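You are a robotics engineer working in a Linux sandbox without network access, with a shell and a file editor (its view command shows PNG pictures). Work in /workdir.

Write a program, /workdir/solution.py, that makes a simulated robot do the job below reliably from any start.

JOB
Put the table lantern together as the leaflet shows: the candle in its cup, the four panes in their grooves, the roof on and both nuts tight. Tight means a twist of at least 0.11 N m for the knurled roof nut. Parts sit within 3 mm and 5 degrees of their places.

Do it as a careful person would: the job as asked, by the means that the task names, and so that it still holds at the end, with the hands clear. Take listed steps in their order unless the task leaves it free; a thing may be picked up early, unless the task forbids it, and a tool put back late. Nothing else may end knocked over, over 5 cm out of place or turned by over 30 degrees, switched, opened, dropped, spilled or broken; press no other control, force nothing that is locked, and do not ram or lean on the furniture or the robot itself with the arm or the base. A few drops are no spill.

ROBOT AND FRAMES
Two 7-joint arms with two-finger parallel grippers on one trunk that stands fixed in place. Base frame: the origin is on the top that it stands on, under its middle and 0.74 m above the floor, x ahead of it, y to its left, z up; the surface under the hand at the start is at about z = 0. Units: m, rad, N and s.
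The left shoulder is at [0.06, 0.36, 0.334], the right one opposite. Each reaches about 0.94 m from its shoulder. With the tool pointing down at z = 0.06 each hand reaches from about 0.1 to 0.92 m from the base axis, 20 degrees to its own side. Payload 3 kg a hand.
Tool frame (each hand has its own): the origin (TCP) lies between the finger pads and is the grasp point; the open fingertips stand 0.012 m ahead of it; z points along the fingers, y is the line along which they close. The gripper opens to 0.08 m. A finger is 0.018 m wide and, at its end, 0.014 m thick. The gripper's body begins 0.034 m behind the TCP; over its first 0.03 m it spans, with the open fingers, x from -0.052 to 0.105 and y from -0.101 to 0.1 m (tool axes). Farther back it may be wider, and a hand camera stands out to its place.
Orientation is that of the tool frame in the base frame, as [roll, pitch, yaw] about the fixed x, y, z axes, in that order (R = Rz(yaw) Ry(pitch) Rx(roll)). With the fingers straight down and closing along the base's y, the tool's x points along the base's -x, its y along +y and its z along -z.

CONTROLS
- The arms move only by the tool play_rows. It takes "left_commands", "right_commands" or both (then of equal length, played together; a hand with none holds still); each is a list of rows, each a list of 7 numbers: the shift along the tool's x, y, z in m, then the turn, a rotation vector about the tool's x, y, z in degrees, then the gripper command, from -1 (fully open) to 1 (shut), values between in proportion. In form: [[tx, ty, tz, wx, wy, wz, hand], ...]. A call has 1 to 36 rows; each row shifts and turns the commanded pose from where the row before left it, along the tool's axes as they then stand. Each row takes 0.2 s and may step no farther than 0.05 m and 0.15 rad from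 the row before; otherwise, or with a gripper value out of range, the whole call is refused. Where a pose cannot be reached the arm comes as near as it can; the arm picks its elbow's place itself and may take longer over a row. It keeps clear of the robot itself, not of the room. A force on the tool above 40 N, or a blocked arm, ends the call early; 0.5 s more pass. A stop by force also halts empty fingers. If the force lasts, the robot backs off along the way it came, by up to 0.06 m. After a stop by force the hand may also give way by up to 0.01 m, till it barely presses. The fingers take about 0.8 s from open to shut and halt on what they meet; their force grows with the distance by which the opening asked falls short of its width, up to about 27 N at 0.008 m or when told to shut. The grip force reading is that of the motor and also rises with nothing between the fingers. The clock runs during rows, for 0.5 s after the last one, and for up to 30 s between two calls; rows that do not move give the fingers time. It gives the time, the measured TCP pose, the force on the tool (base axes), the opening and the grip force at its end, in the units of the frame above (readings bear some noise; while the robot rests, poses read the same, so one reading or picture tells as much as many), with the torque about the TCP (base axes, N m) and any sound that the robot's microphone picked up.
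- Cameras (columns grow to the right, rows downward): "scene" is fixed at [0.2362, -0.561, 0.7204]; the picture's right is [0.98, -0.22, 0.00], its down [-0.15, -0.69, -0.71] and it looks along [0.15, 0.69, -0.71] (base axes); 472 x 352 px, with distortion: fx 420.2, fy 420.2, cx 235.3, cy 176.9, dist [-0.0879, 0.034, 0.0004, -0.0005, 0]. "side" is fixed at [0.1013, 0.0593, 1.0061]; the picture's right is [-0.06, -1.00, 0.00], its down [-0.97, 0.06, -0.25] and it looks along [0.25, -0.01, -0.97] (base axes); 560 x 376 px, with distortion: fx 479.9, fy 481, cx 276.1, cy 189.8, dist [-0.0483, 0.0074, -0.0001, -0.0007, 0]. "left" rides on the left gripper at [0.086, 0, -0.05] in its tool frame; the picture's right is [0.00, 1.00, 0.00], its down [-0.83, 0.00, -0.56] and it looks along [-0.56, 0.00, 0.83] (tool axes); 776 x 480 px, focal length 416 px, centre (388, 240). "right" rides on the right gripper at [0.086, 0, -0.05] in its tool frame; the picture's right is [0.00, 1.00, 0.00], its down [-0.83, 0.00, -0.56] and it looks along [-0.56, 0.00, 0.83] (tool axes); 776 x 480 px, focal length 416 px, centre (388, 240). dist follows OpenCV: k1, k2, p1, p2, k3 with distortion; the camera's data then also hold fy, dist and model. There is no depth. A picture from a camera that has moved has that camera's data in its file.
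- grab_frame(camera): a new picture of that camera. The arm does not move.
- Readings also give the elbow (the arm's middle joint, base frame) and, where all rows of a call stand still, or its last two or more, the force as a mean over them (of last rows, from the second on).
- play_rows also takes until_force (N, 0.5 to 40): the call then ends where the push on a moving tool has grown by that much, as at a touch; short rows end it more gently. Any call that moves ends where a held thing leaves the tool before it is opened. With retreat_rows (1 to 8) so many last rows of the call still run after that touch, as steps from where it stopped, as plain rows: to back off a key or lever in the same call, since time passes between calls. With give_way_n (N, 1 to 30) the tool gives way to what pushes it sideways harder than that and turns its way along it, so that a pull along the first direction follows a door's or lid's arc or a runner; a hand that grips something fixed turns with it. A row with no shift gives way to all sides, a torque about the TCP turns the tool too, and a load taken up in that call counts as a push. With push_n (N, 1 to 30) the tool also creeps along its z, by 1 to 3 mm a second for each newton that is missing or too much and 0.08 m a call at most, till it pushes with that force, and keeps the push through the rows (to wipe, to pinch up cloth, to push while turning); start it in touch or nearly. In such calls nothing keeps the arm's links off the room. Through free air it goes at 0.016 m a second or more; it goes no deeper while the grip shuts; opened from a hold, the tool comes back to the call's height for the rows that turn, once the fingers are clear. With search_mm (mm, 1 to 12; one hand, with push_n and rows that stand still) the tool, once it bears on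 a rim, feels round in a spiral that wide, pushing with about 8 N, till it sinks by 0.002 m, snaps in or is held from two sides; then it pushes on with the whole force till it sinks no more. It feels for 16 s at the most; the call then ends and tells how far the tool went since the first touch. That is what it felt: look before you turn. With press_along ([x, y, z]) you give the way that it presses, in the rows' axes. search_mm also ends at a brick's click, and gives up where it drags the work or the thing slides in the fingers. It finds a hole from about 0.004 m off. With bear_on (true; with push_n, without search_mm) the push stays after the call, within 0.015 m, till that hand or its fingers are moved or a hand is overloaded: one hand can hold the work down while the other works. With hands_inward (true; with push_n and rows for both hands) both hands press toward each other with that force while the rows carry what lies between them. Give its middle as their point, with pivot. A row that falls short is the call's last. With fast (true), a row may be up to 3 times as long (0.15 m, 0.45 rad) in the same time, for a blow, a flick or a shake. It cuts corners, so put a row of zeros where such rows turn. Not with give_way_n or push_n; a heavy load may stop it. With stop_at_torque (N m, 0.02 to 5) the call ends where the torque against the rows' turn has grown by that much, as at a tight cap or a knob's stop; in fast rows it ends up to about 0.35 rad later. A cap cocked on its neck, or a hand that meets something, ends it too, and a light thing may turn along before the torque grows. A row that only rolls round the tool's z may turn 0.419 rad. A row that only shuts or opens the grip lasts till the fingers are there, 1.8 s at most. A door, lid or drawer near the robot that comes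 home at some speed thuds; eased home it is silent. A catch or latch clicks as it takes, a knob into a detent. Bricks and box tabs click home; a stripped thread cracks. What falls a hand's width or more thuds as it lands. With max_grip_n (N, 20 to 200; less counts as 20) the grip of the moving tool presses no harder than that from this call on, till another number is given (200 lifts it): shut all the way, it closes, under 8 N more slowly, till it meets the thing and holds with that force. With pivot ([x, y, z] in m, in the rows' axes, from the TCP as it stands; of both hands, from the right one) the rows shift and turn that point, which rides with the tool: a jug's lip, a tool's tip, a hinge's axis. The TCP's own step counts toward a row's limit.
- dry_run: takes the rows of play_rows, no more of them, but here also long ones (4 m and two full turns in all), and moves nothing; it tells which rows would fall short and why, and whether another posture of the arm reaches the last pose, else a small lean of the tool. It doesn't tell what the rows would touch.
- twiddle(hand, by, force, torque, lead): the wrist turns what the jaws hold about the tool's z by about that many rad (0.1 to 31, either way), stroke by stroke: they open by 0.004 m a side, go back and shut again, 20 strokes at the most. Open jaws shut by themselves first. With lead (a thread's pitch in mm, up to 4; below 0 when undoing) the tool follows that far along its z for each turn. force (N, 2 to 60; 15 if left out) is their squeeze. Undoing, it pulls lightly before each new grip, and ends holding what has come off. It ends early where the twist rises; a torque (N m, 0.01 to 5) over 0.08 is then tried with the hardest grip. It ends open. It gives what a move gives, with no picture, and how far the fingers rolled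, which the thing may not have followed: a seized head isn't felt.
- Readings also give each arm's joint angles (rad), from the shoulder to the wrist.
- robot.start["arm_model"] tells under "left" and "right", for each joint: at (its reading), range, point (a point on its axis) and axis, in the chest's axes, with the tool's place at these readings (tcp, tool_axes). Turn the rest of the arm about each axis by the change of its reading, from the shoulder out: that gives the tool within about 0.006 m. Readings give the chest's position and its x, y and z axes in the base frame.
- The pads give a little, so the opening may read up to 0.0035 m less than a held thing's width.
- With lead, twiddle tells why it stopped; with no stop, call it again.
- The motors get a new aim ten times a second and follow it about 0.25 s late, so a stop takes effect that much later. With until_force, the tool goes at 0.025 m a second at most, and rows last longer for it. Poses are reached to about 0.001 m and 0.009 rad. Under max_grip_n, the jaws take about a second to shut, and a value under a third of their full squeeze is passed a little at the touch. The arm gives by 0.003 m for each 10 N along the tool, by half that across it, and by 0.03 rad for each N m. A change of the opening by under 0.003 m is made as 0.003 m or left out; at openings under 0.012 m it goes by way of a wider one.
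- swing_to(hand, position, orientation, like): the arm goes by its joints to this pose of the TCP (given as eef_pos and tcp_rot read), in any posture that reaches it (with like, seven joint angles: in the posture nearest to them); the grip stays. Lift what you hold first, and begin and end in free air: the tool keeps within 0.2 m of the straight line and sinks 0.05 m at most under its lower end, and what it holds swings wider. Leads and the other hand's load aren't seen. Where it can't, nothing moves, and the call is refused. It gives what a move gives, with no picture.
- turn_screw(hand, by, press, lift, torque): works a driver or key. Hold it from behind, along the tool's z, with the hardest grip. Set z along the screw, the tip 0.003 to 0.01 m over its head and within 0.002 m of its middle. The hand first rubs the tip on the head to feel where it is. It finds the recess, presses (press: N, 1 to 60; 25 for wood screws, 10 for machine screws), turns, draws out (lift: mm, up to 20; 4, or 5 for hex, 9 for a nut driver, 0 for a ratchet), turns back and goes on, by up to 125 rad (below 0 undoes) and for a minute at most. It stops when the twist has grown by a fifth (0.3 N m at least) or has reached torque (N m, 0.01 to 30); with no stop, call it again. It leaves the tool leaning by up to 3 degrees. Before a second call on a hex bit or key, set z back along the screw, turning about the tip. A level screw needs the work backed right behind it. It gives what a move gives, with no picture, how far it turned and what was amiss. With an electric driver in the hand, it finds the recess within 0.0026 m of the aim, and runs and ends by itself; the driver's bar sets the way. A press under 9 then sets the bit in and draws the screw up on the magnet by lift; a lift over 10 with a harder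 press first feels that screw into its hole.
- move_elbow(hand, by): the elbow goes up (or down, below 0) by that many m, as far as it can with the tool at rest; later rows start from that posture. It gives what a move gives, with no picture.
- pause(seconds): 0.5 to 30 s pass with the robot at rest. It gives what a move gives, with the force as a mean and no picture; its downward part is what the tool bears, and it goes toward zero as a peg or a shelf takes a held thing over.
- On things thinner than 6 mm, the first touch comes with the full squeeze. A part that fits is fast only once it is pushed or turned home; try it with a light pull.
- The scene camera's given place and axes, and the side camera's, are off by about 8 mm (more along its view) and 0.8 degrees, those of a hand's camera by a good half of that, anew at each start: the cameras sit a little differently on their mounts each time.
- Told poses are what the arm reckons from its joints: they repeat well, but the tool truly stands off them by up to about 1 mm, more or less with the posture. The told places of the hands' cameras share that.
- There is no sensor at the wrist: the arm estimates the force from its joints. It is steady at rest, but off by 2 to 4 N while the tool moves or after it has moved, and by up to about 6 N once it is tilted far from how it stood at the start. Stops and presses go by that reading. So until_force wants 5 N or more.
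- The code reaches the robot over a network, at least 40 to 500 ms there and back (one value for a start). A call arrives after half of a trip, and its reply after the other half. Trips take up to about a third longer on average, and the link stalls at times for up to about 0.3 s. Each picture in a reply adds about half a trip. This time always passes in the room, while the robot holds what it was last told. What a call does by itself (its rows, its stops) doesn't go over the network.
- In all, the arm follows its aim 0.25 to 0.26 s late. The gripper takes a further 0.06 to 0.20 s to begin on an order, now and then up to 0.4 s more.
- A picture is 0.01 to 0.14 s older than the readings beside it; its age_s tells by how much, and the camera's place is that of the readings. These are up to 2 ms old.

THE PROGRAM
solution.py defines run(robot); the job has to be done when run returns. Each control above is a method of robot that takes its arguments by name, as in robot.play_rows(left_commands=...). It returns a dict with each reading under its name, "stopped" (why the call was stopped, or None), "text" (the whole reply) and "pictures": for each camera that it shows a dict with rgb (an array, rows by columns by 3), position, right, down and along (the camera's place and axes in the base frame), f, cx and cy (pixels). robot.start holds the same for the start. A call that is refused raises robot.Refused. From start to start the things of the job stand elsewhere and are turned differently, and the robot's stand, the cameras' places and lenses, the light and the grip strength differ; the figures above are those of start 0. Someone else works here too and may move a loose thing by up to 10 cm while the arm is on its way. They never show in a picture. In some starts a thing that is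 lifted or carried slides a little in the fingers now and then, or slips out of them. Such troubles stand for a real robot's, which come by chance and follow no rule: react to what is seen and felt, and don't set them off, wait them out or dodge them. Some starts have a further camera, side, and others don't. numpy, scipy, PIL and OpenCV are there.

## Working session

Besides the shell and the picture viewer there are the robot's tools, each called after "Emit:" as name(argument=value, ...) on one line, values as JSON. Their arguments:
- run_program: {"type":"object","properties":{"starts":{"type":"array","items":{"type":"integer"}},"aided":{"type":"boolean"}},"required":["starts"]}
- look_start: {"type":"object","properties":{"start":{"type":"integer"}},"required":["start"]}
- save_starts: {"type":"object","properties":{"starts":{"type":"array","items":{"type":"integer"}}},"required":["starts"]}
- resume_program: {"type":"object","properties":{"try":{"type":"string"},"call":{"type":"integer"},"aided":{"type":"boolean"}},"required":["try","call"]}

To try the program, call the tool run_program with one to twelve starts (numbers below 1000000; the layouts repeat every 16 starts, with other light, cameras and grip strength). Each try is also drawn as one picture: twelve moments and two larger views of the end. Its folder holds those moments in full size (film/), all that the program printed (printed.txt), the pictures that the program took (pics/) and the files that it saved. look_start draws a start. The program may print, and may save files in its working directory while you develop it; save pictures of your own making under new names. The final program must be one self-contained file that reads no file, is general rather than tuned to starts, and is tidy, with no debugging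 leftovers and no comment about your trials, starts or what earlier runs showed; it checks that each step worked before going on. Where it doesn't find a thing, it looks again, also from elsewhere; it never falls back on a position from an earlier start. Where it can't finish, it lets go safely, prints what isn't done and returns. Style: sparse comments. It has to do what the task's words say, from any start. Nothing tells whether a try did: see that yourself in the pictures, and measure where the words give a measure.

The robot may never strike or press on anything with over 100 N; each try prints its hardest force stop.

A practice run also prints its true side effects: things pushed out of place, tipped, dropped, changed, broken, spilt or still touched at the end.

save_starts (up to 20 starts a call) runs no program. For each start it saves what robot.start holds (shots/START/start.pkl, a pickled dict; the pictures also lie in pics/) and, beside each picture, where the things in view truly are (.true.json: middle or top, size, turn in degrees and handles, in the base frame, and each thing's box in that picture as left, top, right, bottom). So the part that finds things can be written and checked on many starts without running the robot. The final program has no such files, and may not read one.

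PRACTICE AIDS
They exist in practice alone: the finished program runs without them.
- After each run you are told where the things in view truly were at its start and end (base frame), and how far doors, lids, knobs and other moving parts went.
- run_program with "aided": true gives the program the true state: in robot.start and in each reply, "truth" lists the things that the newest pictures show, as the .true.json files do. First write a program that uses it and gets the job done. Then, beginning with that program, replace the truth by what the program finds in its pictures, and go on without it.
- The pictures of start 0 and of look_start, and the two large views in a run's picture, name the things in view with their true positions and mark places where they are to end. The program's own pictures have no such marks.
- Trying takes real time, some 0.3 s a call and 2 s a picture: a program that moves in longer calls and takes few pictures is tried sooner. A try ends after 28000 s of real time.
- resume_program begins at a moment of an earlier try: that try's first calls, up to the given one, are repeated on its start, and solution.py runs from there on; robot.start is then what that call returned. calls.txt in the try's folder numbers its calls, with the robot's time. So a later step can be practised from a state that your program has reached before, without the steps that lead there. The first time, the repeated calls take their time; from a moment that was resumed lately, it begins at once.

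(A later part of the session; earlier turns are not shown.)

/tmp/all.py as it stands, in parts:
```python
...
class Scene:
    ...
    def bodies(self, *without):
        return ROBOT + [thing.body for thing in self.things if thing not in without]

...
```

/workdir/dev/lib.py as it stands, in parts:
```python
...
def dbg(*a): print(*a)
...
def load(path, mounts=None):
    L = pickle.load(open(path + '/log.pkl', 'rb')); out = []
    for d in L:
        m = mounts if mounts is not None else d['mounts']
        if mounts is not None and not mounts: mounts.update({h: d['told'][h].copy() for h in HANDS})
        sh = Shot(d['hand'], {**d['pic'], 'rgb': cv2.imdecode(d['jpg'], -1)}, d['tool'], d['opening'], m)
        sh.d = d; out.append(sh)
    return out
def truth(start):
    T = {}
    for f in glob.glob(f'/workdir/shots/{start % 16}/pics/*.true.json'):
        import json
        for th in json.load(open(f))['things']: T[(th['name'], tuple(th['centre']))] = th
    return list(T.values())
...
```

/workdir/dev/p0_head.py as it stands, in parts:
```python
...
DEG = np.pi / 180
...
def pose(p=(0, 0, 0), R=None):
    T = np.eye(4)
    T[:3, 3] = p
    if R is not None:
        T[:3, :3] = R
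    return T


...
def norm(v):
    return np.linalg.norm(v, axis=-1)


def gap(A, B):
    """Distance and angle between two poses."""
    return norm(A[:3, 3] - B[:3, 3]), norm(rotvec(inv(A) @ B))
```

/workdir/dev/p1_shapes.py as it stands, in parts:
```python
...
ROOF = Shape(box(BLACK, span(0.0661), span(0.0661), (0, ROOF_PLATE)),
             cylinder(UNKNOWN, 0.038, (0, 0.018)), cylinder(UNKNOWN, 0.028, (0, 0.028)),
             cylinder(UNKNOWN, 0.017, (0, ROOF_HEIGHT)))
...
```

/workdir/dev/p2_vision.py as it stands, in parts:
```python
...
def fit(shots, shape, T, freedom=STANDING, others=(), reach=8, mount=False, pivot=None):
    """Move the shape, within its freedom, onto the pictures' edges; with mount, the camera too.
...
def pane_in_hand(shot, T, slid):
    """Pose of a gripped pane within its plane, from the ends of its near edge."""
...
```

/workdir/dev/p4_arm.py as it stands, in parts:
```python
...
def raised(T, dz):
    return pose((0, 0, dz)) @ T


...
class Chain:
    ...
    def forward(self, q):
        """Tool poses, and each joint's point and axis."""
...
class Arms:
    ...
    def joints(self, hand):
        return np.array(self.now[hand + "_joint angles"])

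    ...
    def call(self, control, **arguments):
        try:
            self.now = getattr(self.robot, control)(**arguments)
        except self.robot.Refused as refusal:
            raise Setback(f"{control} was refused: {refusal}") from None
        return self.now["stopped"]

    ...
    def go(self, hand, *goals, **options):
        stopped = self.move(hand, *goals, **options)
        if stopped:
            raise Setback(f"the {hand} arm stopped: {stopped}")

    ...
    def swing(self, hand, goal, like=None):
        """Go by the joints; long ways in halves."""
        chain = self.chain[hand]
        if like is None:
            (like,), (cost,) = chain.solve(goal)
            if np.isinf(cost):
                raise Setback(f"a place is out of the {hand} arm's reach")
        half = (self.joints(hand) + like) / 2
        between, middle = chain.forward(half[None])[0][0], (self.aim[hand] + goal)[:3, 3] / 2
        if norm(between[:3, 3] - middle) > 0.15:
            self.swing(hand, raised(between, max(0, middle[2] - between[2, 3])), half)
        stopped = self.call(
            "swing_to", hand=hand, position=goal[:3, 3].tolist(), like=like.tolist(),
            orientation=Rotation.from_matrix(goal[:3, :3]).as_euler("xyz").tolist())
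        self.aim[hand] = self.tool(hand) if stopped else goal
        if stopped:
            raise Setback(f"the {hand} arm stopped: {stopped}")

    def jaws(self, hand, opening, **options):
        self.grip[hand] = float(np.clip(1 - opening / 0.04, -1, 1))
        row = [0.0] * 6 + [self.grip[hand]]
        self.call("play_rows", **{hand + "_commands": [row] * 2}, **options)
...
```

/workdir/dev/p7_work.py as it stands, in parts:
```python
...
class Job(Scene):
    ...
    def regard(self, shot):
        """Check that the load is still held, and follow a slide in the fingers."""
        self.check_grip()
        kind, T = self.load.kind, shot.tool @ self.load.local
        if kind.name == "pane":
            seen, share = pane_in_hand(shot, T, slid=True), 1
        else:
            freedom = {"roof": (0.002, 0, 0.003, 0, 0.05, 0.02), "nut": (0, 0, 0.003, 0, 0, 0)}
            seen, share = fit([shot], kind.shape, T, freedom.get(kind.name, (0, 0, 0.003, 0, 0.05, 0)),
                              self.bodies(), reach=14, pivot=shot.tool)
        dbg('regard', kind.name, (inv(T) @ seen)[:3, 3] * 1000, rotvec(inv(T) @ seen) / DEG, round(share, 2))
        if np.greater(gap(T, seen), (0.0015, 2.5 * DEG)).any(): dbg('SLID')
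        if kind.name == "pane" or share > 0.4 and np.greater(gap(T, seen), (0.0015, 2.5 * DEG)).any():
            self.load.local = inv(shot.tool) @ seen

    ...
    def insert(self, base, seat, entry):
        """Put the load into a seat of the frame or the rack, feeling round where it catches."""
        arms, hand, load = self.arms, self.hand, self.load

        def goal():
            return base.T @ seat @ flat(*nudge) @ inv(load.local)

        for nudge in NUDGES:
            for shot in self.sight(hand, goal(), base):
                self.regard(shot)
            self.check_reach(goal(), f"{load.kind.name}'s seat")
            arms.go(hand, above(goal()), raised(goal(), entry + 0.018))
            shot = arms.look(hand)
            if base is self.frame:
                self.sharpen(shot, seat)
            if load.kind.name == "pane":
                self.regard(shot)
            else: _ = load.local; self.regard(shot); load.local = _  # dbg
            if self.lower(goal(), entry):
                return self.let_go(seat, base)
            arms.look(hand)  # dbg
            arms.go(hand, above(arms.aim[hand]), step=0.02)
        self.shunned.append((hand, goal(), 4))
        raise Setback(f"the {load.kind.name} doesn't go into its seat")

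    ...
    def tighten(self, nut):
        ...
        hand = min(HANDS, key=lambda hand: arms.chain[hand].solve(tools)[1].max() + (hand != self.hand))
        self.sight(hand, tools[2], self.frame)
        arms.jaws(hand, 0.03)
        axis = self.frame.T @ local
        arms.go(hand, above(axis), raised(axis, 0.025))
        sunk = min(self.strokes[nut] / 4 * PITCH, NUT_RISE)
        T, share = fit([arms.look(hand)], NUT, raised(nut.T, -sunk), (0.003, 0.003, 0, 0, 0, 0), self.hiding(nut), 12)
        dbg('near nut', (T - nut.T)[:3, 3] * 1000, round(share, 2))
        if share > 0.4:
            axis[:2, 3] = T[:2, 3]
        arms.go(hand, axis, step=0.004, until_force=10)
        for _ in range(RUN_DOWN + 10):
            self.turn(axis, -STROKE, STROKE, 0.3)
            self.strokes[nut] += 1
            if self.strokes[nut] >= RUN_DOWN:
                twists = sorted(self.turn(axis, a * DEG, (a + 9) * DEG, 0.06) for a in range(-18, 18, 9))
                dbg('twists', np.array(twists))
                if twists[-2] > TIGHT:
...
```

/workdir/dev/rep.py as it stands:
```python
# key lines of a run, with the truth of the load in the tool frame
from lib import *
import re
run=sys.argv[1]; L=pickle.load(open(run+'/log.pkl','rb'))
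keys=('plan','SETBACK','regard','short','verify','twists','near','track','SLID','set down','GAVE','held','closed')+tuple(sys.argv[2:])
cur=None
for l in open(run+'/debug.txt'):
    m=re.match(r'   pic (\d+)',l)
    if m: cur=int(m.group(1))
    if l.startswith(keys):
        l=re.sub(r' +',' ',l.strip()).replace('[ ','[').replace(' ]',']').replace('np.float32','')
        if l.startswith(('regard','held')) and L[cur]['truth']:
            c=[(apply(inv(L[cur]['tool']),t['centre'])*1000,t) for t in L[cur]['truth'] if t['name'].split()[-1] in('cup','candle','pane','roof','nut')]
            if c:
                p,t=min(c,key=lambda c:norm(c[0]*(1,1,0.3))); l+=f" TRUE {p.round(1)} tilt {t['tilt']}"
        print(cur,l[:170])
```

```bash
cd /workdir && for s in 1 2; do echo == $s; python3 dev/rep.py runs/025_start$s | grep -v '^[0-9]* track' | cut -c1-150; done
```

```text
== 1
11 plan cup 1.89 right [299.69 100.29 24.] [0. 0. -120.]
13 near cup [-0.14 -0.29 -0.] 0.96
14 closed [0.61 -0.18 0.] 0.68
14 held [-0.84 -0.18 24.4] TRUE [-0.2  0.6 11.6] tilt 0
15 regard cup [-0.64 -0. 0.43] [-0. 1.51 0.] 0.72 TRUE [ 0.2  0.1 11.5] tilt 12
16 near frame [0.14 0.01 -0.] 0.57
16 regard cup [-1.66 -0. 1.8] [0. 3.94 0.01] 0.61 TRUE [-0.7  0.5 11.7] tilt 0
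16 SLID
16 short by [-0.5 -0.42 -0.4]
17 verify cup [0.68 -0.09 0.] 0.51 49
17 plan candle 1.36 left [90.73 -137.81 60.] [-0. -0. -135.]
19 near candle [0.08 -0.08 0.] 0.38
20 closed [-0.68 -0.03 0.] 0.06
20 held [-0.15 0. 59.6] TRUE [-1.   0.5 20.8] tilt 0
21 regard candle [-1.08 -0. 1.91] [-0. 1.05 0.] 0.56 TRUE [-0.8 -0.5 20.5] tilt 12
21 SLID
22 near frame [-0.35 0.29 -0.] 0.82
22 regard candle [0.11 0. -0.2] [0. -0.1 -0.] 0.37 TRUE [-0.5 -0.2 21. ] tilt 1
22 short by [0.1 0.54 2.]
23 verify candle [0.11 -0.13 0.] 1.0 31
23 plan pane 1.19 left [282.98 -349.29 112.] [0. 0. -104.51]
25 near rack [-0.45 -0.45 0.] 0.51
26 held [-0.33 0. 106.8] TRUE [-0.5 -0.2 46.9] tilt 0
27 regard pane [-0.31 -0. -0.24] [-0. 0.16 0.] 1 TRUE [-0.4 -0.2 48. ] tilt 12
28 near frame [-0.04 0.13 -0.] 0.98
28 regard pane [-0.31 -0. -0.24] [-0. 0.16 0.] 1 TRUE [ 0.3 -0.2 47.2] tilt 0
28 short by [-0.79 0.21 -0.49]
29 verify pane [0.92 0.19 0.] 0.97 61
29 plan pane 1.33 left [321.67 -358.25 112.] [0. 0. -104.22]
31 near rack [-0.68 -1.74 0.] 0.56
32 held [0.07 0. 107.6] TRUE [ 1.2 -0.3 47.8] tilt 0
33 regard pane [-0.46 -0. -0.41] [-0. 0.23 0.] 1 TRUE [ 0.7 -0.3 48.4] tilt 12
34 near frame [-0.16 0.12 -0.] 0.93
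34 regard pane [-0.04 0. 0.15] [0. 0.02 -0.] 1 TRUE [ 1.  -0.3 48. ] tilt 0
34 short by [0.22 -0.65 -0.46]
35 verify pane [0.23 0.19 0.] 0.98 60
35 plan pane 3.4 left [244.51 -339.02 119.] [0. 0. -104.43]
37 near rack [-0.23 -1.58 0.] 0.75
38 held [0.06 -0. 113.9] TRUE [ 0.  -0.2 54.2] tilt 0
39 regard pane [-0.38 -0. -2.41] [-0. 0.13 0.] 1 TRUE [ 0.3  0.2 57. ] tilt 12
39 SLID
40 near frame [0.09 -0.22 -0.] 0.94
40 regard pane [-0.02 0. 0.1] [0. 0.01 -0.] 1 TRUE [ 1.2 -0.1 57.1] tilt 0
40 short by [0.21 -0.01 0.09]
41 verify pane [0.28 0.15 0.] 1.0 60
41 plan pane 4.36 right [360.2 -368.86 119.] [0. 0. -104.34]
43 near rack [-0.44 -1.97 0.] 0.48
44 held [-0.72 -0. 113.5] TRUE [ 0.4 -0.7 53.5] tilt 0
45 regard pane [-0.66 0. -0.46] [0. 0.32 -0.] 1 TRUE [ 0.8  0.6 54.3] tilt 12
46 near frame [-0.49 -0.41 -0.] 0.9
46 regard pane [-0. 0. -0.] [0. 0. 0.] 1 TRUE [ 0.2  0.7 54.1] tilt 0
46 short by [-0.05 0.61 -0.56]
47 verify pane [1.17 -0.71 0.] 0.79 38
47 plan roof 0.59 right [119.09 177.06 47.] [-0. 0. 82.86]
48 plan roof 0.59 right [118.1 177.39 47.] [-0. 0. 82.75]
50 near roof [0.37 -0.29 0.] 0.99
51 closed [0.19 0.18 0.] 0.68
51 held [0.58 0.25 46.3] TRUE [ 1.4 -0.5 17.3] tilt 0
51 SETBACK the right arm stopped: stopped in row 1 (right hand): the held thing left the tool; the commanded pose is now the measured one
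52 plan roof 0.59 right [118.58 177.08 47.] [-0. -0. 82.71]
54 near roof [-0.12 -0.39 0.] 1.0
55 closed [0.07 0.23 0.] 0.69
55 held [0.14 0.24 46.3] TRUE [ 1.1 -0.  17.5] tilt 0
56 regard roof [-0.1 0.06 0.14] [-0.45 -0.78 -0.1] 0.98 TRUE [ 0.6  0.7 17.6] tilt 12
57 near frame [0.02 -0.87 -0.] 1.0
57 regard roof [0.03 -0.02 0.22] [-0.34 -0.58 -0.02] 1.0 TRUE [ 0.4  0.7 18.3] tilt 0
57 short by [0.08 -0.43 -0.6]
58 verify roof [-0.5 -0.51 -0.] 1.0 206
58 plan nut 1.73 right [411.76 243.67 15.5] [0. 0. -120.]
60 near nut [0.08 -0.39 -0.] 0.94
61 closed [0.52 -0.18 0.] 0.61
61 held [-0.6 -0.18 14.8] TRUE [-0.6  0.7  7.8] tilt 0
62 regard nut [0. -0. 0.32] [0. 0. 0.] 0.51 TRUE [0.6 0.6 7.9] tilt 12
63 near frame [0.01 -0.78 -0.] 0.87
63 regard nut [-0. -0. 0.12] [-0. 0. -0.] 0.53 TRUE [0.7 0.5 7.7] tilt 0
63 short by [-0.31 0.59 0.1]
64 verify nut [0.02 0.04 0.] 0.89 38
64 plan nut 5.32 left [226.37 -229.09 16.8] [-1.31 -9.94 -14.96]
66 near nut [-0.68 -0.08 -0.] 1.0
67 closed [1.02 -0.16 0.] 0.71
67 held [1.86 -0.16 16.94] TRUE [1.2 0.3 9.8] tilt 0
68 regard nut [-0.03 -0. 0.16] [-0. -0. -0.] 0.54 TRUE [1.2 0.4 9.8] tilt 22
69 near frame [-0.46 0.21 -0.] 0.76
69 regard nut [0.01 0. -0.05] [-0. 0. -0.] 0.41 TRUE [ 1.5  0.4 10.1] tilt 0
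69 short by [-0.01 0.51 0.2]
70 verify nut [-1.01 0.11 0.] 0.88 49
== 2
11 plan cup 3.21 right [388.81 -184.92 24.] [0. 0. 105.]
13 near cup [0.76 -0.68 0.] 0.94
14 closed [0.49 0.2 0.] 0.5
14 held [-0.02 0.2 24.7] TRUE [ 1.4 -0.3 11.3] tilt 0
15 regard cup [-1.53 0. 0.58] [0. 3.55 -0.01] 0.69 TRUE [ 2.3 -0.  11.2] tilt 12
15 SLID
16 near frame [0.3 0.11 0.] 0.65
16 regard cup [-0.21 0. 0.65] [0. 0.4 -0.] 0.56 TRUE [ 1.9  0.2 11.7] tilt 3
16 short by [0.1 0.25 1.84]
17 verify cup [0.38 -0.38 0.] 0.55 50
17 plan candle 0.53 right [214.71 140.04 60.] [-0. -0. 75.]
19 near candle [0.47 -0.11 0.] 0.55
20 closed [0.68 0.35 0.] 0.47
20 held [-0.17 0. 59.4] TRUE [-0.2 -0.4 20.2] tilt 0
21 regard candle [-1.27 -0. 2.67] [0. 1.25 0.] 0.46 TRUE [-0.3 -0.4 20.4] tilt 12
21 SLID
22 near frame [0.27 -0.35 -0.] 0.89
22 regard candle [-0.15 -0. 0.27] [0. 0.14 0.] 0.3 TRUE [-0.6  0.1 20.1] tilt 1
22 short by [0.18 0.07 2.46]
23 verify candle [0.73 0.69 -0.] 0.94 31
23 plan pane 1.61 left [281.56 -337.82 112.] [0. 0. -105.55]
25 near rack [0.81 0.49 0.] 0.94
26 held [-0.78 -0. 106.8] TRUE [ 0.4  1.  46.8] tilt 0
27 regard pane [-0.81 0. -0.66] [-0. 0.41 -0.] 1 TRUE [-0.1  0.6 47.3] tilt 12
28 near frame [0.01 -0.31 -0.] 0.99
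28 regard pane [-0.05 -0. 0.14] [0. 0.03 0.] 1 TRUE [ 0.6  0.5 47. ] tilt 1
28 short by [1.66 0.46 -0.51]
29 verify pane [1.3 0.36 0.] 1.0 60
29 plan pane 1.14 left [320.1 -348.24 112.] [0. 0. -105.38]
31 near rack [0.31 0.25 0.] 0.68
32 held [-0.96 -0. 107.6] TRUE [-0.4  0.1 47.3] tilt 0
32 SETBACK the left arm stopped: stopped in row 3 (left hand): the held thing left the tool; the commanded pose is now the measured one
33 plan pane 1.15 left [320.5 -348.19 112.] [0. 0. -105.39]
35 near rack [0.46 0.39 0.] 0.85
36 held [-1.01 -0. 107.4] TRUE [-0.7  0.6 47.7] tilt 0
37 regard pane [-0.7 0. -0.36] [0. 0.36 -0.] 1 TRUE [-0.7  0.5 48. ] tilt 12
38 near frame [0.44 0.25 -0.] 0.91
38 regard pane [-0.17 0. -0.09] [0. 0.09 -0.] 1 TRUE [-0.2 -0.  48.5] tilt 0
38 short by [0.35 -1.15 0.06]
39 verify pane [0.86 -0.15 0.] 0.95 60
39 plan pane 3.2 left [243.14 -326.99 119.] [0. 0. -105.29]
41 near rack [-0.66 -0.48 0.] 0.55
42 held [0.74 0. 113.5] TRUE [ 1.9  0.1 53.5] tilt 0
43 regard pane [-0.49 0. -0.42] [0. 0.24 -0.] 1 TRUE [ 1.1  0.8 53.8] tilt 12
44 near frame [0.2 0.42 -0.] 0.93
44 regard pane [-0.18 0. -0.08] [0. 0.09 -0.] 1 TRUE [ 1.4  0.4 54.3] tilt 0
44 short by [1.17 -0.96 -0.41]
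45 verify pane [0.03 -1. 0.] 0.95 54
45 plan pane 7.06 left [204.19 -316.67 112.] [0. 0. -105.45]
45 SETBACK swing_to was refused: it found no way there; nothing moved
46 plan pane 7.06 left [204.19 -316.67 112.] [0. 0. -105.45]
46 SETBACK swing_to was refused: it found no way there; nothing moved
47 plan pane 7.06 left [204.19 -316.67 112.] [0. 0. -105.45]
47 SETBACK swing_to was refused: it found no way there; nothing moved
48 plan pane 7.06 left [204.19 -316.67 112.] [0. 0. -105.45]
48 SETBACK swing_to was refused: it found no way there; nothing moved
49 plan pane 7.06 left [204.19 -316.67 112.] [0. 0. -105.45]
49 SETBACK swing_to was refused: it found no way there; nothing moved
50 plan pane 7.06 left [204.19 -316.67 112.] [0. 0. -105.45]
50 SETBACK swing_to was refused: it found no way there; nothing moved
51 plan pane 7.06 left [204.19 -316.67 112.] [0. 0. -105.45]
51 SETBACK swing_to was refused: it found no way there; nothing moved
52 GAVE UP swing_to was refused: it found no way there; nothing moved
```

```bash
cd /workdir && grep -n "plan pane 7.06" -B4 -A4 runs/025_start2/debug.txt | head -24 | cut -c1-330; tail -12 runs/025_start2/calls.txt | cut -c1-300; for s in 3 4; do echo == $s; python3 dev/rep.py runs/025_start$s | grep 'plan\|SETB\|SLID\|short\|verify' | cut -c1-120; done
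```

```text
290-   [172 379.1] play_rows left  p [ 313.1 -124.9  161.8] r [-0.09 -0.12  4.62] F [ 0.7 -0.7 -1.5] M [-0.03, 0.13, 0.01] open 0.015 0.1 q [ 1.09  0.25  0.    2.23 -0.    0.66  1.17] 
291-   [173 381.3] play_rows left  p [ 312.3 -124.6  320.3] r [-0.09 -0.12  4.62] F [ 1.3  0.  -2.8] M [-0.15, 0.17, 0.06] open 0.015 0.1 q [1.07 0.01 0.02 2.09 0.   1.04 1.17] 
292-   pic 45 call 174 left step/place/verify
293-verify pane [ 0.03 -1.    0.  ] 0.95 54
294:plan pane 7.06 left [ 204.19 -316.67  112.  ] [   0.      0.   -105.45]
295-   [175 384.3] swing_to right  p [ 455.  -548.8 1012.5] r [ 15.61 -70.51  -8.66] F [-0.2 -3.   1.1] M [0.06, 0.36, 0.35] open 0.0481 0.0 q [ 0.97 -0.34 -0.99  0.79  0.03  1.31 -0.01] 
296-SETBACK swing_to was refused: it found no way there; nothing moved
297-   pic 46 call 177 left run/assemble/retreat
298:plan pane 7.06 left [ 204.19 -316.67  112.  ] [   0.      0.   -105.45]
299-SETBACK swing_to was refused: it found no way there; nothing moved
300-   pic 47 call 179 left run/assemble/retreat
301:plan pane 7.06 left [ 204.19 -316.67  112.  ] [   0.      0.   -105.45]
302-SETBACK swing_to was refused: it found no way there; nothing moved
303-   pic 48 call 181 left run/assemble/retreat
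304:plan pane 7.06 left [ 204.19 -316.67  112.  ] [   0.      0.   -105.45]
305-SETBACK swing_to was refused: it found no way there; nothing moved
306-   pic 49 call 183 left run/assemble/retreat
307:plan pane 7.06 left [ 204.19 -316.67  112.  ] [   0.      0.   -105.45]
308-SETBACK swing_to was refused: it found no way there; nothing moved
309-   pic 50 call 185 left run/assemble/retreat
310:plan pane 7.06 left [ 204.19 -316.67  112.  ] [   0.      0.   -105.45]
311-SETBACK swing_to was refused: it found no way there; nothing moved
312-   pic 51 call 187 left run/assemble/retreat
313:plan pane 7.06 left [ 204.19 -316.67  112.  ] [   0.      0.   -105.45]
171 377.2 s play_rows
172 379.1 s play_rows
173 381.3 s play_rows
174 381.8 s grab_frame
175 384.3 s swing_to
176 385.4 s grab_frame
177 387.2 s grab_frame
178 389.0 s grab_frame
179 390.8 s grab_frame
180 392.4 s grab_frame
181 394.2 s grab_frame
182 396.0 s grab_frame
== 3
11 plan cup 3.19 left [125.46 -214.82 24.] [-0. -0. -90.]
16 short by [-0.18 -0.57 6.]
19 short by [-1.14 -0.18 4.4]
22 short by [0.15 0.05 -0.4]
23 verify cup [0.55 0.58 0.] 0.53 45
23 plan candle 0.51 left [485.13 -224.91 60.] [-0. -0. 30.]
28 short by [0.01 -0.16 -0.2]
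29 verify candle [-1.11 -0.4 -0.] 0.9 30
29 plan pane 1.9 left [315.65 -354.04 112.] [-0. 0. -103.51]
34 short by [-0.68 -1.72 -0.38]
35 verify pane [1.75 -0.19 0.] 0.93 41
35 plan pane 2.18 right [432.54 -377.65 112.] [0. -0. 76.23]
40 short by [-0.14 0.59 -0.35]
41 verify pane [0.54 0.26 0.] 0.97 60
41 plan pane 1.95 right [394.08 -368.19 112.] [0. -0. 76.42]
46 short by [1.18 -0.16 -0.39]
47 verify pane [0.9 0.28 0.] 0.85 60
47 plan pane 3.13 left [354.68 -358.55 112.] [0. 0. -103.57]
52 short by [-0.36 -0.57 -0.64]
53 verify pane [0.27 0.6 0.] 1.0 57
53 plan roof 0.0 left [334.17 8.36 47.] [0. 0. -111.39]
58 short by [-0.01 0.27 13.1]
61 short by [-0.19 0.2 12.1]
64 short by [-0.06 0.26 -0.6]
65 verify roof [1.16 -0.13 -0.] 0.99 231
65 plan nut 1.62 left [383.62 206.93 15.5] [-0. -0. 150.]
70 short by [-0.73 0. -0.2]
71 verify nut [-0.38 0.28 0.] 0.89 36
71 plan nut 2.16 left [221.38 86.68 15.5] [0. -0. 120.]
76 short by [0.69 0.15 0.1]
77 verify nut [-0.07 0.37 0.] 0.86 36
== 4
11 plan cup 2.69 left [207.01 -309.9 24.] [-0. -0. -165.]
12 SETBACK the left arm doesn't reach the cup this way
13 plan cup 2.2 left [205.36 -309.66 24.] [0. 0. 180.]
14 SETBACK the left arm doesn't reach the cup this way
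15 plan cup 3.28 left [205.36 -308.94 24.] [-0. 0. -150.]
16 SETBACK the left arm doesn't reach the cup this way
17 plan cup 9.87 left [205.12 -309.79 25.3] [-14.38 -1.89 -164.42]
20 short by [0.82 -0.41 -0.4]
20 plan cup 2.95 left [240. 140. 24.] [0. 0. -0.]
24 SLID
25 short by [-0.16 -0.56 0.56]
26 verify cup [0.77 -0.16 0.] 0.57 49
26 plan candle 0.38 left [181.52 -23.05 60.] [-0. -0. -45.]
31 SLID
31 short by [0.29 -0.68 -0.2]
32 verify candle [0.14 0.09 0.] 1.0 30
32 plan pane 1.81 right [479.28 -363.29 112.] [0. 0. -87.88]
37 short by [0.41 0.33 40.87]
40 short by [0.42 0.88 -0.63]
41 verify pane [-0.01 -0.52 0.] 0.97 60
41 plan pane 1.28 right [439.77 -363.53 112.] [0. 0. -87.96]
46 short by [1.11 -0.02 -0.22]
47 verify pane [-0.1 0.55 0.] 1.0 60
47 plan pane 5.04 left [359.68 -366.69 113.56] [-9.63 9.3 91.64]
52 short by [-0.08 -0.86 -0.15]
53 verify pane [2.48 0.17 0.] 1.0 36
53 plan pane 5.07 left [398.28 -365.41 113.56] [-9.61 9.31 91.45]
58 short by [0.08 -0.72 -0.17]
59 verify pane [-0.03 0.6 0.] 0.86 37
59 plan roof 0.0 left [451.88 -25.67 47.] [-0. 0. -103.73]
60 plan roof 0.0 left [450.87 -26.11 47.] [0. 0. -103.88]
64 short by [-0.18 -0.83 -0.4]
65 verify roof [-1.03 0.57 -0.] 0.97 229
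65 plan nut 1.46 left [341.5 91.6 15.5] [0. -0. -0.]
70 short by [-0.38 0.28 0.1]
71 verify nut [-0.01 0.44 0.] 0.95 37
71 plan nut 3.86 left [261.58 -69.36 16.8] [-6.54 -8.53 -74.8]
76 short by [1.11 -0.48 -0.]
77 verify nut [0.18 0.35 0.] 0.94 47
```

```bash
cd /workdir && python3 dev/rep.py runs/025_start3 calibrated | awk '$1<24 || ($1>52 && $1<66)' | cut -c1-150; cat dev/lib.py; python3 - <<'E'
import sys; sys.path.insert(0,'dev')
import pickle
L=pickle.load(open('runs/025_start3/log.pkl','rb'))
for i in (13,16,17,19,22,23,58,59,61,64,65):
    print(i,[(t['name'],[round(x*1000,1) for x in t['centre']],t.get('turn'),t['tilt']) for t in L[i]['truth'] if t['name'].split()[-1] in ('cup','frame','roof','base')])
print(L[16]['truth'][0])
E
```

```text
5 calibrated left [305.44 -175.34 -0.] 84.23419553626073 0.8857142857142857 [92.58 2.4 -55.59] [(1.0), (0.0)]
11 calibrated right [305.61 -175.73 -0.] 84.15036622573164 0.9453551912568307 [82.79 -1.98 -53.67] [(1.0), (0.0)]
11 plan cup 3.19 left [125.46 -214.82 24.] [-0. -0. -90.]
12 track cup [125.85 -214.3 -0.] -0.0 moved [0.4 0.52 0.] 0.72
13 near cup [0.14 -0. -0.] 0.94
14 closed [0.52 -0.17 0.] 0.66
14 held [-0.59 -0.17 24.3] TRUE [ 1.5  0.5 11.6] tilt 0
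15 track frame [305.08 -175.74 -0.] 84.16 moved [-0.54 -0.01 -0.] 0.99
15 regard cup [-0.72 -0. 0.38] [0. 1.7 0.] 0.79 TRUE [ 1.7 -0.3 11. ] tilt 12
16 near frame [0.11 0.49 0.] 0.47
16 regard cup [-0.84 -0. 0.73] [0. 1.98 0.] 0.56 TRUE [ 1.4  0.1 11.3] tilt 0
16 short by [-0.18 -0.57 6.]
18 track frame [305.53 -175.7 -0.] 84.17 moved [0.45 0.04 -0.] 1.0
18 regard cup [-0.76 -0. 0.45] [0. 1.79 0.] 0.76 TRUE [ 1.2 -0.2 10.9] tilt 12
19 near frame [-0.39 0.46 -0.] 0.63
19 regard cup [-0.79 -0. 0.68] [0. 1.87 0.] 0.59 TRUE [ 1.   0.2 11.1] tilt 0
19 short by [-1.14 -0.18 4.4]
21 track frame [305.25 -175.65 -0.] 84.16 moved [0.1 -0.41 -0.] 1.0
21 regard cup [-0.73 -0. 0.45] [0. 1.73 0.] 0.76 TRUE [ 1.6 -0.4 11. ] tilt 12
22 near frame [-0.4 0.16 0.] 0.66
22 regard cup [-0.99 -0. 0.78] [0. 2.33 0.] 0.56 TRUE [ 0.9 -0.  11.1] tilt 1
22 short by [0.15 0.05 -0.4]
23 verify cup [0.55 0.58 0.] 0.53 45
23 plan candle 0.51 left [485.13 -224.91 60.] [-0. -0. 30.]
53 verify pane [0.27 0.6 0.] 1.0 57
53 plan roof 0.0 left [334.17 8.36 47.] [0. 0. -111.39]
54 track roof [333.63 8.15 -0.] 23.63 moved [-0.53 -0.21 -0.] 0.99
55 near roof [-0.02 0.4 0.] 0.67
56 closed [0.09 0.28 0.] 0.81
56 held [0.22 -0.13 46.] TRUE [ 0.6  0.2 17.3] tilt 0
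57 track frame [304.9 -176.48 -0.] 83.77 moved [-0.29 -1.24 0.] 0.84
57 regard roof [-0.02 -0.01 0.88] [0.18 -0.18 -0.02] 1.0 TRUE [ 0.8  0.3 17.8] tilt 12
58 near frame [0. 0. 0.] 0.0
58 regard roof [-0.02 -0.01 0.86] [0.25 -0.25 -0.03] 0.88 TRUE [-0.3 -0.2 17.7] tilt 0
58 short by [-0.01 0.27 13.1]
60 track frame [304.58 -176.4 -0.] 83.35 moved [-0.31 0.08 -0.] 0.84
60 regard roof [-0.14 -0.14 0.83] [-0. 0. -0.] 1.0 TRUE [-0.2 -0.1 17.7] tilt 12
61 near frame [0. 0. 0.] 0.0
61 regard roof [-0.15 -0.14 0.81] [0.08 -0.08 -0.02] 0.88 TRUE [ 0.3 -0.2 17.4] tilt 0
61 short by [-0.19 0.2 12.1]
63 track frame [305.02 -176.26 -0.] 83.47 moved [0.43 0.14 -0.] 0.86
63 regard roof [-0.75 -0.74 0.7] [-0.76 0.76 -0.12] 1.0 TRUE [-0.2 -0.  17.6] tilt 11
64 near frame [0. 0. 0.] 0.0
64 regard roof [-0.76 -0.75 0.61] [-0.85 0.85 -0.08] 0.88 TRUE [-0.4  0.3 17.6] tilt 1
64 short by [-0.06 0.26 -0.6]
65 verify roof [1.16 -0.13 -0.] 0.99 231
65 plan nut 1.62 left [383.62 206.93 15.5] [-0. -0. 150.]
import glob, os, pickle, sys
_d = os.path.dirname(os.path.abspath(__file__))
def dbg(*a): print(*a)
open('/tmp/all.py', 'w').write(''.join(open(_f).read() for _f in sorted(glob.glob(_d + '/p[0-9]*.py'))))
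exec(compile(open('/tmp/all.py').read(), '/tmp/all.py', 'exec'))
np.set_printoptions(precision=2, suppress=True, linewidth=200)
TOLD = {'left': pose(np.array([84.7, -1.25, -50.35]) * MM, Rotation.from_euler('xyz', [-34.2, 0, 90], degrees=True).as_matrix()),
        'right': pose(np.array([86.15, 0.2, -50.75]) * MM, Rotation.from_euler('xyz', [-34.2, 0, 90], degrees=True).as_matrix())}
def campose(p):
    C = np.column_stack([p['right'], p['down'], p['along']]); U, _, V = np.linalg.svd(C)
    return pose(p['position'], U @ V)
def load_old(path, mounts):
    out = {}
    for d in pickle.load(open(path, 'rb')):
        if d['cam'] in HANDS:
            out[d['tag']] = Shot(d['cam'], d, campose(d) @ inv(TOLD[d['cam']]), d['state'][d['cam'] + '_opening'], mounts)
    return out
def picture(shot, gamma=0.7):
    return (np.clip(shot.rgb * shot.table / 255, 0, 1) ** gamma * 255).astype(np.uint8)[:, :, ::-1].copy()
def overlay(shot, bodies, scale=2, reach=4, step=5, crop=None, gamma=0.7):
    im = cv2.resize(picture(shot, gamma), None, fx=scale, fy=scale, interpolation=cv2.INTER_CUBIC)
    alluv = []
    for i, (shape, T) in enumerate(bodies):
        pts = outline(shot, shape, T, bodies[:i] + bodies[i + 1:], step)
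        off = find_edges(shot, pts, reach)
        alluv.append(pts['uv'])
        for uv, o in zip(pts['uv'], off):
            c = (0, 0, 255) if np.isnan(o) else (0, 255, 0) if abs(o) < 1 else (255, 255, 0)
            cv2.circle(im, tuple(np.round(((uv + 0.5) * scale - 0.5) * 16).astype(int)), 16, c, -1, cv2.LINE_AA, 4)
    if crop:
        uv = np.vstack(alluv); c = ((uv.min(0) + uv.max(0)) / 2 * scale) if len(uv) else np.array(im.shape[1::-1]) / 2
        im = cv2.getRectSubPix(im, crop, (float(round(c[0])), float(round(c[1]))))
    return im
def montage(ims, n, path='/workdir/my/a.png'):
    ims = list(ims)
    while len(ims) % n: ims.append(ims[0] * 0)
    cv2.imwrite(path, np.vstack([np.hstack(ims[i:i + n]) for i in range(0, len(ims), n)]))
def load(path, mounts=None):
    L = pickle.load(open(path + '/log.pkl', 'rb')); out = []
    for d in L:
        m = mounts if mounts is not None else d['mounts']
        if mounts is not None and not mounts: mounts.update({h: d['told'][h].copy() for h in HANDS})
        sh = Shot(d['hand'], {**d['pic'], 'rgb': cv2.imdecode(d['jpg'], -1)}, d['tool'], d['opening'], m)
        sh.d = d; out.append(sh)
    return out
def truth(start):
    T = {}
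    for f in glob.glob(f'/workdir/shots/{start % 16}/pics/*.true.json'):
        import json
        for th in json.load(open(f))['things']: T[(th['name'], tuple(th['centre']))] = th
    return list(T.values())
def plot(x, curves, marks=(), title='', size=(420, 220), lim=(-0.2, 1.6)):
    im = np.full((size[1], size[0], 3), 255, np.uint8)
    X = lambda v: (np.asarray(v) - x[0]) / (x[-1] - x[0]) * size[0]; Y = lambda v: (lim[1] - np.asarray(v)) / (lim[1] - lim[0]) * size[1]
    for y in np.arange(0, lim[1], 0.5): cv2.line(im, (0, int(Y(y))), (size[0], int(Y(y))), (220, 220, 220))
    for m in marks: cv2.line(im, (int(X(m)), 0), (int(X(m)), size[1]), (0, 200, 200))
    for c, col in zip(curves, ((0, 0, 255), (0, 160, 0), (255, 0, 0), (0, 0, 0), (200, 0, 200))):
        cv2.polylines(im, [np.column_stack([X(x), Y(c)]).astype(np.int32)], False, col)
    cv2.putText(im, title, (5, 15), 0, 0.5, (0, 0, 0)); im[:, -1] = im[-1] = 0
    return im
13 [('candle cup', [126.0, -213.0, 13.0], None, 0), ('lantern roof', [333.0, 9.0, 29.0], None, 0), ('lantern frame', [306.0, -175.0, 76.0], None, 0)]
16 [('candle cup', [307.0, -176.0, 56.0], None, 0), ('lantern roof', [333.0, 9.0, 29.0], None, 0), ('lantern frame', [306.0, -175.0, 76.0], None, 0)]
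17 [('candle cup', [307.0, -177.0, 37.0], None, 0), ('lantern roof', [333.0, 9.0, 29.0], None, 0), ('lantern frame', [306.0, -175.0, 76.0], None, 0)]
19 [('candle cup', [307.0, -177.0, 56.0], None, 0), ('lantern roof', [333.0, 9.0, 29.0], None, 0), ('lantern frame', [306.0, -175.0, 76.0], None, 0)]
22 [('candle cup', [305.0, -176.0, 56.0], None, 1), ('lantern roof', [333.0, 9.0, 29.0], None, 0), ('lantern frame', [306.0, -175.0, 76.0], None, 0)]
23 [('candle cup', [305.0, -176.0, 31.0], None, 0), ('lantern roof', [333.0, 9.0, 29.0], None, 0), ('lantern frame', [306.0, -175.0, 76.0], None, 0)]
58 [('candle cup', [305.0, -176.0, 31.0], None, 0), ('lantern roof', [305.0, -177.0, 198.0], None, 0), ('lantern frame', [306.0, -175.0, 76.0], None, 0)]
59 [('candle cup', [305.0, -176.0, 31.0], None, 0), ('lantern roof', [305.0, -176.0, 180.0], None, 0), ('lantern frame', [306.0, -175.0, 76.0], None, 0)]
61 [('candle cup', [305.0, -176.0, 31.0], None, 0), ('lantern roof', [304.0, -177.0, 199.0], None, 0), ('lantern frame', [306.0, -175.0, 76.0], None, 0)]
64 [('candle cup', [305.0, -176.0, 31.0], None, 0), ('lantern roof', [306.0, -175.0, 198.0], None, 1), ('lantern frame', [306.0, -175.0, 76.0], None, 0)]
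65 [('candle cup', [305.0, -176.0, 31.0], None, 0), ('lantern roof', [305.0, -175.0, 167.0], None, 0), ('lantern frame', [306.0, -175.0, 76.0], None, 0)]
{'name': 'candle cup', 'centre': [0.307, -0.176, 0.056], 'size': [0.044, 0.044, 0.026], 'yaw': -154.0, 'tilt': 0, 'foot_top_z': [0.043, 0.069]}
```

```bash
cd /workdir && mkdir -p dev/old/c3 && cp dev/p*.py dev/old/c3/ && python3 - <<'E'
import re
def sub(f, a, b):
    s = open(f).read(); assert s.count(a) == 1, (f, a, s.count(a)); open(f, 'w').write(s.replace(a, b))
sub('dev/p4_arm.py', '''        half = (self.joints(hand) + like) / 2
        between, middle = chain.forward(half[None])[0][0], (self.aim[hand] + goal)[:3, 3] / 2
        if norm(between[:3, 3] - middle) > 0.15:
            self.swing(hand, raised(between, max(0, middle[2] - between[2, 3])), half)
        stopped = self.call(
            "swing_to", hand=hand, position=goal[:3, 3].tolist(), like=like.tolist(),
            orientation=Rotation.from_matrix(goal[:3, :3]).as_euler("xyz").tolist())
''', '''        half = (self.joints(hand) + like) / 2
        between, middle = chain.forward(half[None])[0][0], (self.aim[hand] + goal)[:3, 3] / 2
        if norm(between[:3, 3] - middle) > 0.15:
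            self.swing(hand, raised(between, max(0, middle[2] - between[2, 3])), half)
            return self.swing(hand, goal, like)
        try:
            stopped = self.call(
                "swing_to", hand=hand, position=goal[:3, 3].tolist(), like=like.tolist(),
                orientation=Rotation.from_matrix(goal[:3, :3]).as_euler("xyz").tolist())
        except Setback:
            # Close to the other arm only straight rows are taken.
            dbg('swing refused')
            return self.go(hand, pose(middle, between[:3, :3]), goal)
''')
sub('dev/p7_work.py', '''        if kind.name == "pane":
            seen, share = pane_in_hand(shot, T, slid=True), 1
        else:
            freedom = {"roof": (0.002, 0, 0.003, 0, 0.05, 0.02), "nut": (0, 0, 0.003, 0, 0, 0)}
            seen, share = fit([shot], kind.shape, T, freedom.get(kind.name, (0, 0, 0.003, 0, 0.05, 0)),
                              self.bodies(), reach=14, pivot=shot.tool)
''', '''        if kind.name == "pane":
            seen, share = pane_in_hand(shot, T, slid=True), 1
        elif kind.name == "roof":
            seen, share = fit([shot], ROOF, T, (0.002, 0, 0.003, 0, 0.05, 0.02), self.bodies(), 14, pivot=shot.tool)
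        else:
            seen, share = fit([shot], kind.shape, T, (0, 0, 0.003, 0, 0, 0), self.bodies(), 14)
''')
sub('dev/p7_work.py', '''        if kind.name == "pane" or share > 0.4 and np.greater(gap(T, seen), (0.0015, 2.5 * DEG)).any():
''', '''        if share > 0.4:
''')
sub('dev/p7_work.py', '''            if load.kind.name == "pane":
                self.regard(shot)
            else: _ = load.local; self.regard(shot); load.local = _  # dbg
''', '''            self.regard(shot)
''')
E
cat dev/l6.py; sed -n 1,200p dev/v3.py
```

```text
# offline planning on the true layouts
from lib import *
import lib, time
class R:
    Refused=Exception
def world(s):
    r=R(); r.start=pickle.load(open(f'/workdir/shots/{s}/start.pkl','rb'))
    J=Job(r)
    for t in truth(s):
        n=t['name'].split()[-1]
        if n not in COUNT: continue
        th=Thing(KINDS[n],flat(*t['centre'][:2],t['yaw']*DEG)); J.things.append(th)
        if n=='frame': J.frame=th
        if n=='rack': J.things+=[Thing(KINDS['pane'],pose((0,y,SLOT_FLOOR)),th) for y in SLOTS]
    extra={2:(0.30,-0.08),12:(0.31,-0.05),9:None,5:None}
    if J.frame is None: J.frame=Thing(KINDS['frame'],flat(*extra[s],-88*DEG)); J.things.append(J.frame)
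    J.hand='right'
    return J
if __name__=='__main__':
  lib.dbg=lambda *a:None
  for s in map(int,sys.argv[1:]) if sys.argv[1:] else range(16):
    J=world(s); out=[]; t0=time.time()
    for name,count in STEPS:
        for k in range(count):
            if not J.loose(name): continue
            try: th,hand,tool,seat=J.plan(J.loose(name))
            except Setback as e: out.append(name+' FAIL'); continue
            J.things.remove(th); held=grip_on(th,tool); j=[x is seat for x in J.free_seats(name)].index(True); c=J.seating(hand,th.kind,[held])[0,j]; seat=seat[c.argmin()]; c=c.min()
            tk=J.effort(hand,[tool],th.kind.opening,[th.on,*(J.loose('pane') if name=='pane' else [])])[0]
            lean=-np.arcsin(tool[2,0])/DEG
            out.append(f"{name[:3]} {hand[0]} {tk:.1f}+{c:.1f}"+(f" L{lean:.0f}" if abs(lean)>1 else '')+(' S' if name=='pane' and tool[2,3]>0.117 else ''))
            J.hand=hand; J.things.append(Thing(th.kind,seat,J.frame))
    print(s,' | '.join(out),f'{time.time()-t0:.0f}s')
from lib import *
S=load(sys.argv[1]); ids=[int(a) for a in sys.argv[2:]]
ims=[]
for i in ids:
    im=picture(S[i]); cv2.putText(im,str(i),(5,20),0,0.7,(0,255,0),2); ims.append(im)
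montage(ims,2)
```

```bash
cd /workdir && python3 - <<'E'
import cv2, numpy as np
ims=[]
for s in (10,11,7,8):
    import glob
    f=sorted(glob.glob(f'shots/{s}/pics/*scene.png'))[0]
    im=cv2.imread(f); ims.append(cv2.resize(im,(708,528),interpolation=cv2.INTER_CUBIC))
cv2.imwrite('my/a.png',np.vstack([np.hstack(ims[:2]),np.hstack(ims[2:])]))
E
cd dev; python3 - <<'E'
from lib import *
for s in (10,11,7,8,2):
    print(s,[(t['name'].split()[-1],[round(x*1000) for x in t['centre'][:2]],t['yaw']) for t in truth(s)])
E
```

```text
10 [('cup', [109, 15], -33.0), ('candle', [144, -227], 35.0), ('pane', [235, -297], -109.0), ('pane', [273, -310], -109.0), ('pane', [310, -323], -109.0), ('pane', [351, -337], -109.0), ('roof', [273, 130], -88.0), ('nut', [366, -35], -56.0), ('nut', [170, -62], -162.0), ('leaflet', [562, -54], -103.0), ('rack', [293, -317], -109.0), ('sign', [672, -613], -88.0), ('frame', [264, -128], -88.0)]
11 [('cup', [454, -128], -65.0), ('candle', [382, 10], -87.0), ('pane', [359, -377], -34.0), ('pane', [381, -343], -34.0), ('pane', [404, -310], -34.0), ('pane', [428, -274], -34.0), ('roof', [211, 228], -168.0), ('nut', [-6, 78], -55.0), ('nut', [162, 55], -36.0), ('leaflet', [589, 55], -55.0), ('rack', [393, -325], -34.0), ('frame', [298, -105], -50.0)]
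7 [('cup', [109, -3], -60.0), ('candle', [97, 200], 174.0), ('pane', [309, -211], -83.0), ('pane', [349, -206], -83.0), ('pane', [388, -200], -83.0), ('pane', [432, -195], -83.0), ('roof', [322, 176], -72.0), ('nut', [396, -30], -31.0), ('nut', [164, 169], -152.0), ('leaflet', [617, -51], -81.0), ('rack', [370, -203], -83.0), ('sign', [726, -524], -84.0), ('frame', [289, -65], -84.0)]
8 [('cup', [393, 65], 112.0), ('candle', [383, 187], 58.0), ('pane', [205, -307], -106.0), ('pane', [243, -318], -106.0), ('pane', [282, -329], -106.0), ('pane', [324, -341], -106.0), ('roof', [259, 128], -83.0), ('nut', [99, 107], -94.0), ('nut', [238, 319], -159.0), ('leaflet', [656, -10], -98.0), ('frame', [336, -98], -85.0), ('rack', [264, -324], -106.0)]
2 [('cup', [388, -184], 62.0), ('candle', [215, 141], 120.0), ('pane', [203, -315], -105.0), ('pane', [242, -326], -105.0), ('pane', [281, -337], -105.0), ('pane', [323, -348], -105.0), ('roof', [392, 211], -129.0), ('nut', [140, 9], -73.0), ('nut', [88, -16], -19.0), ('leaflet', [633, -94], -88.0), ('rack', [263, -332], -105.0), ('sign', [737, -541], -85.0)]
```

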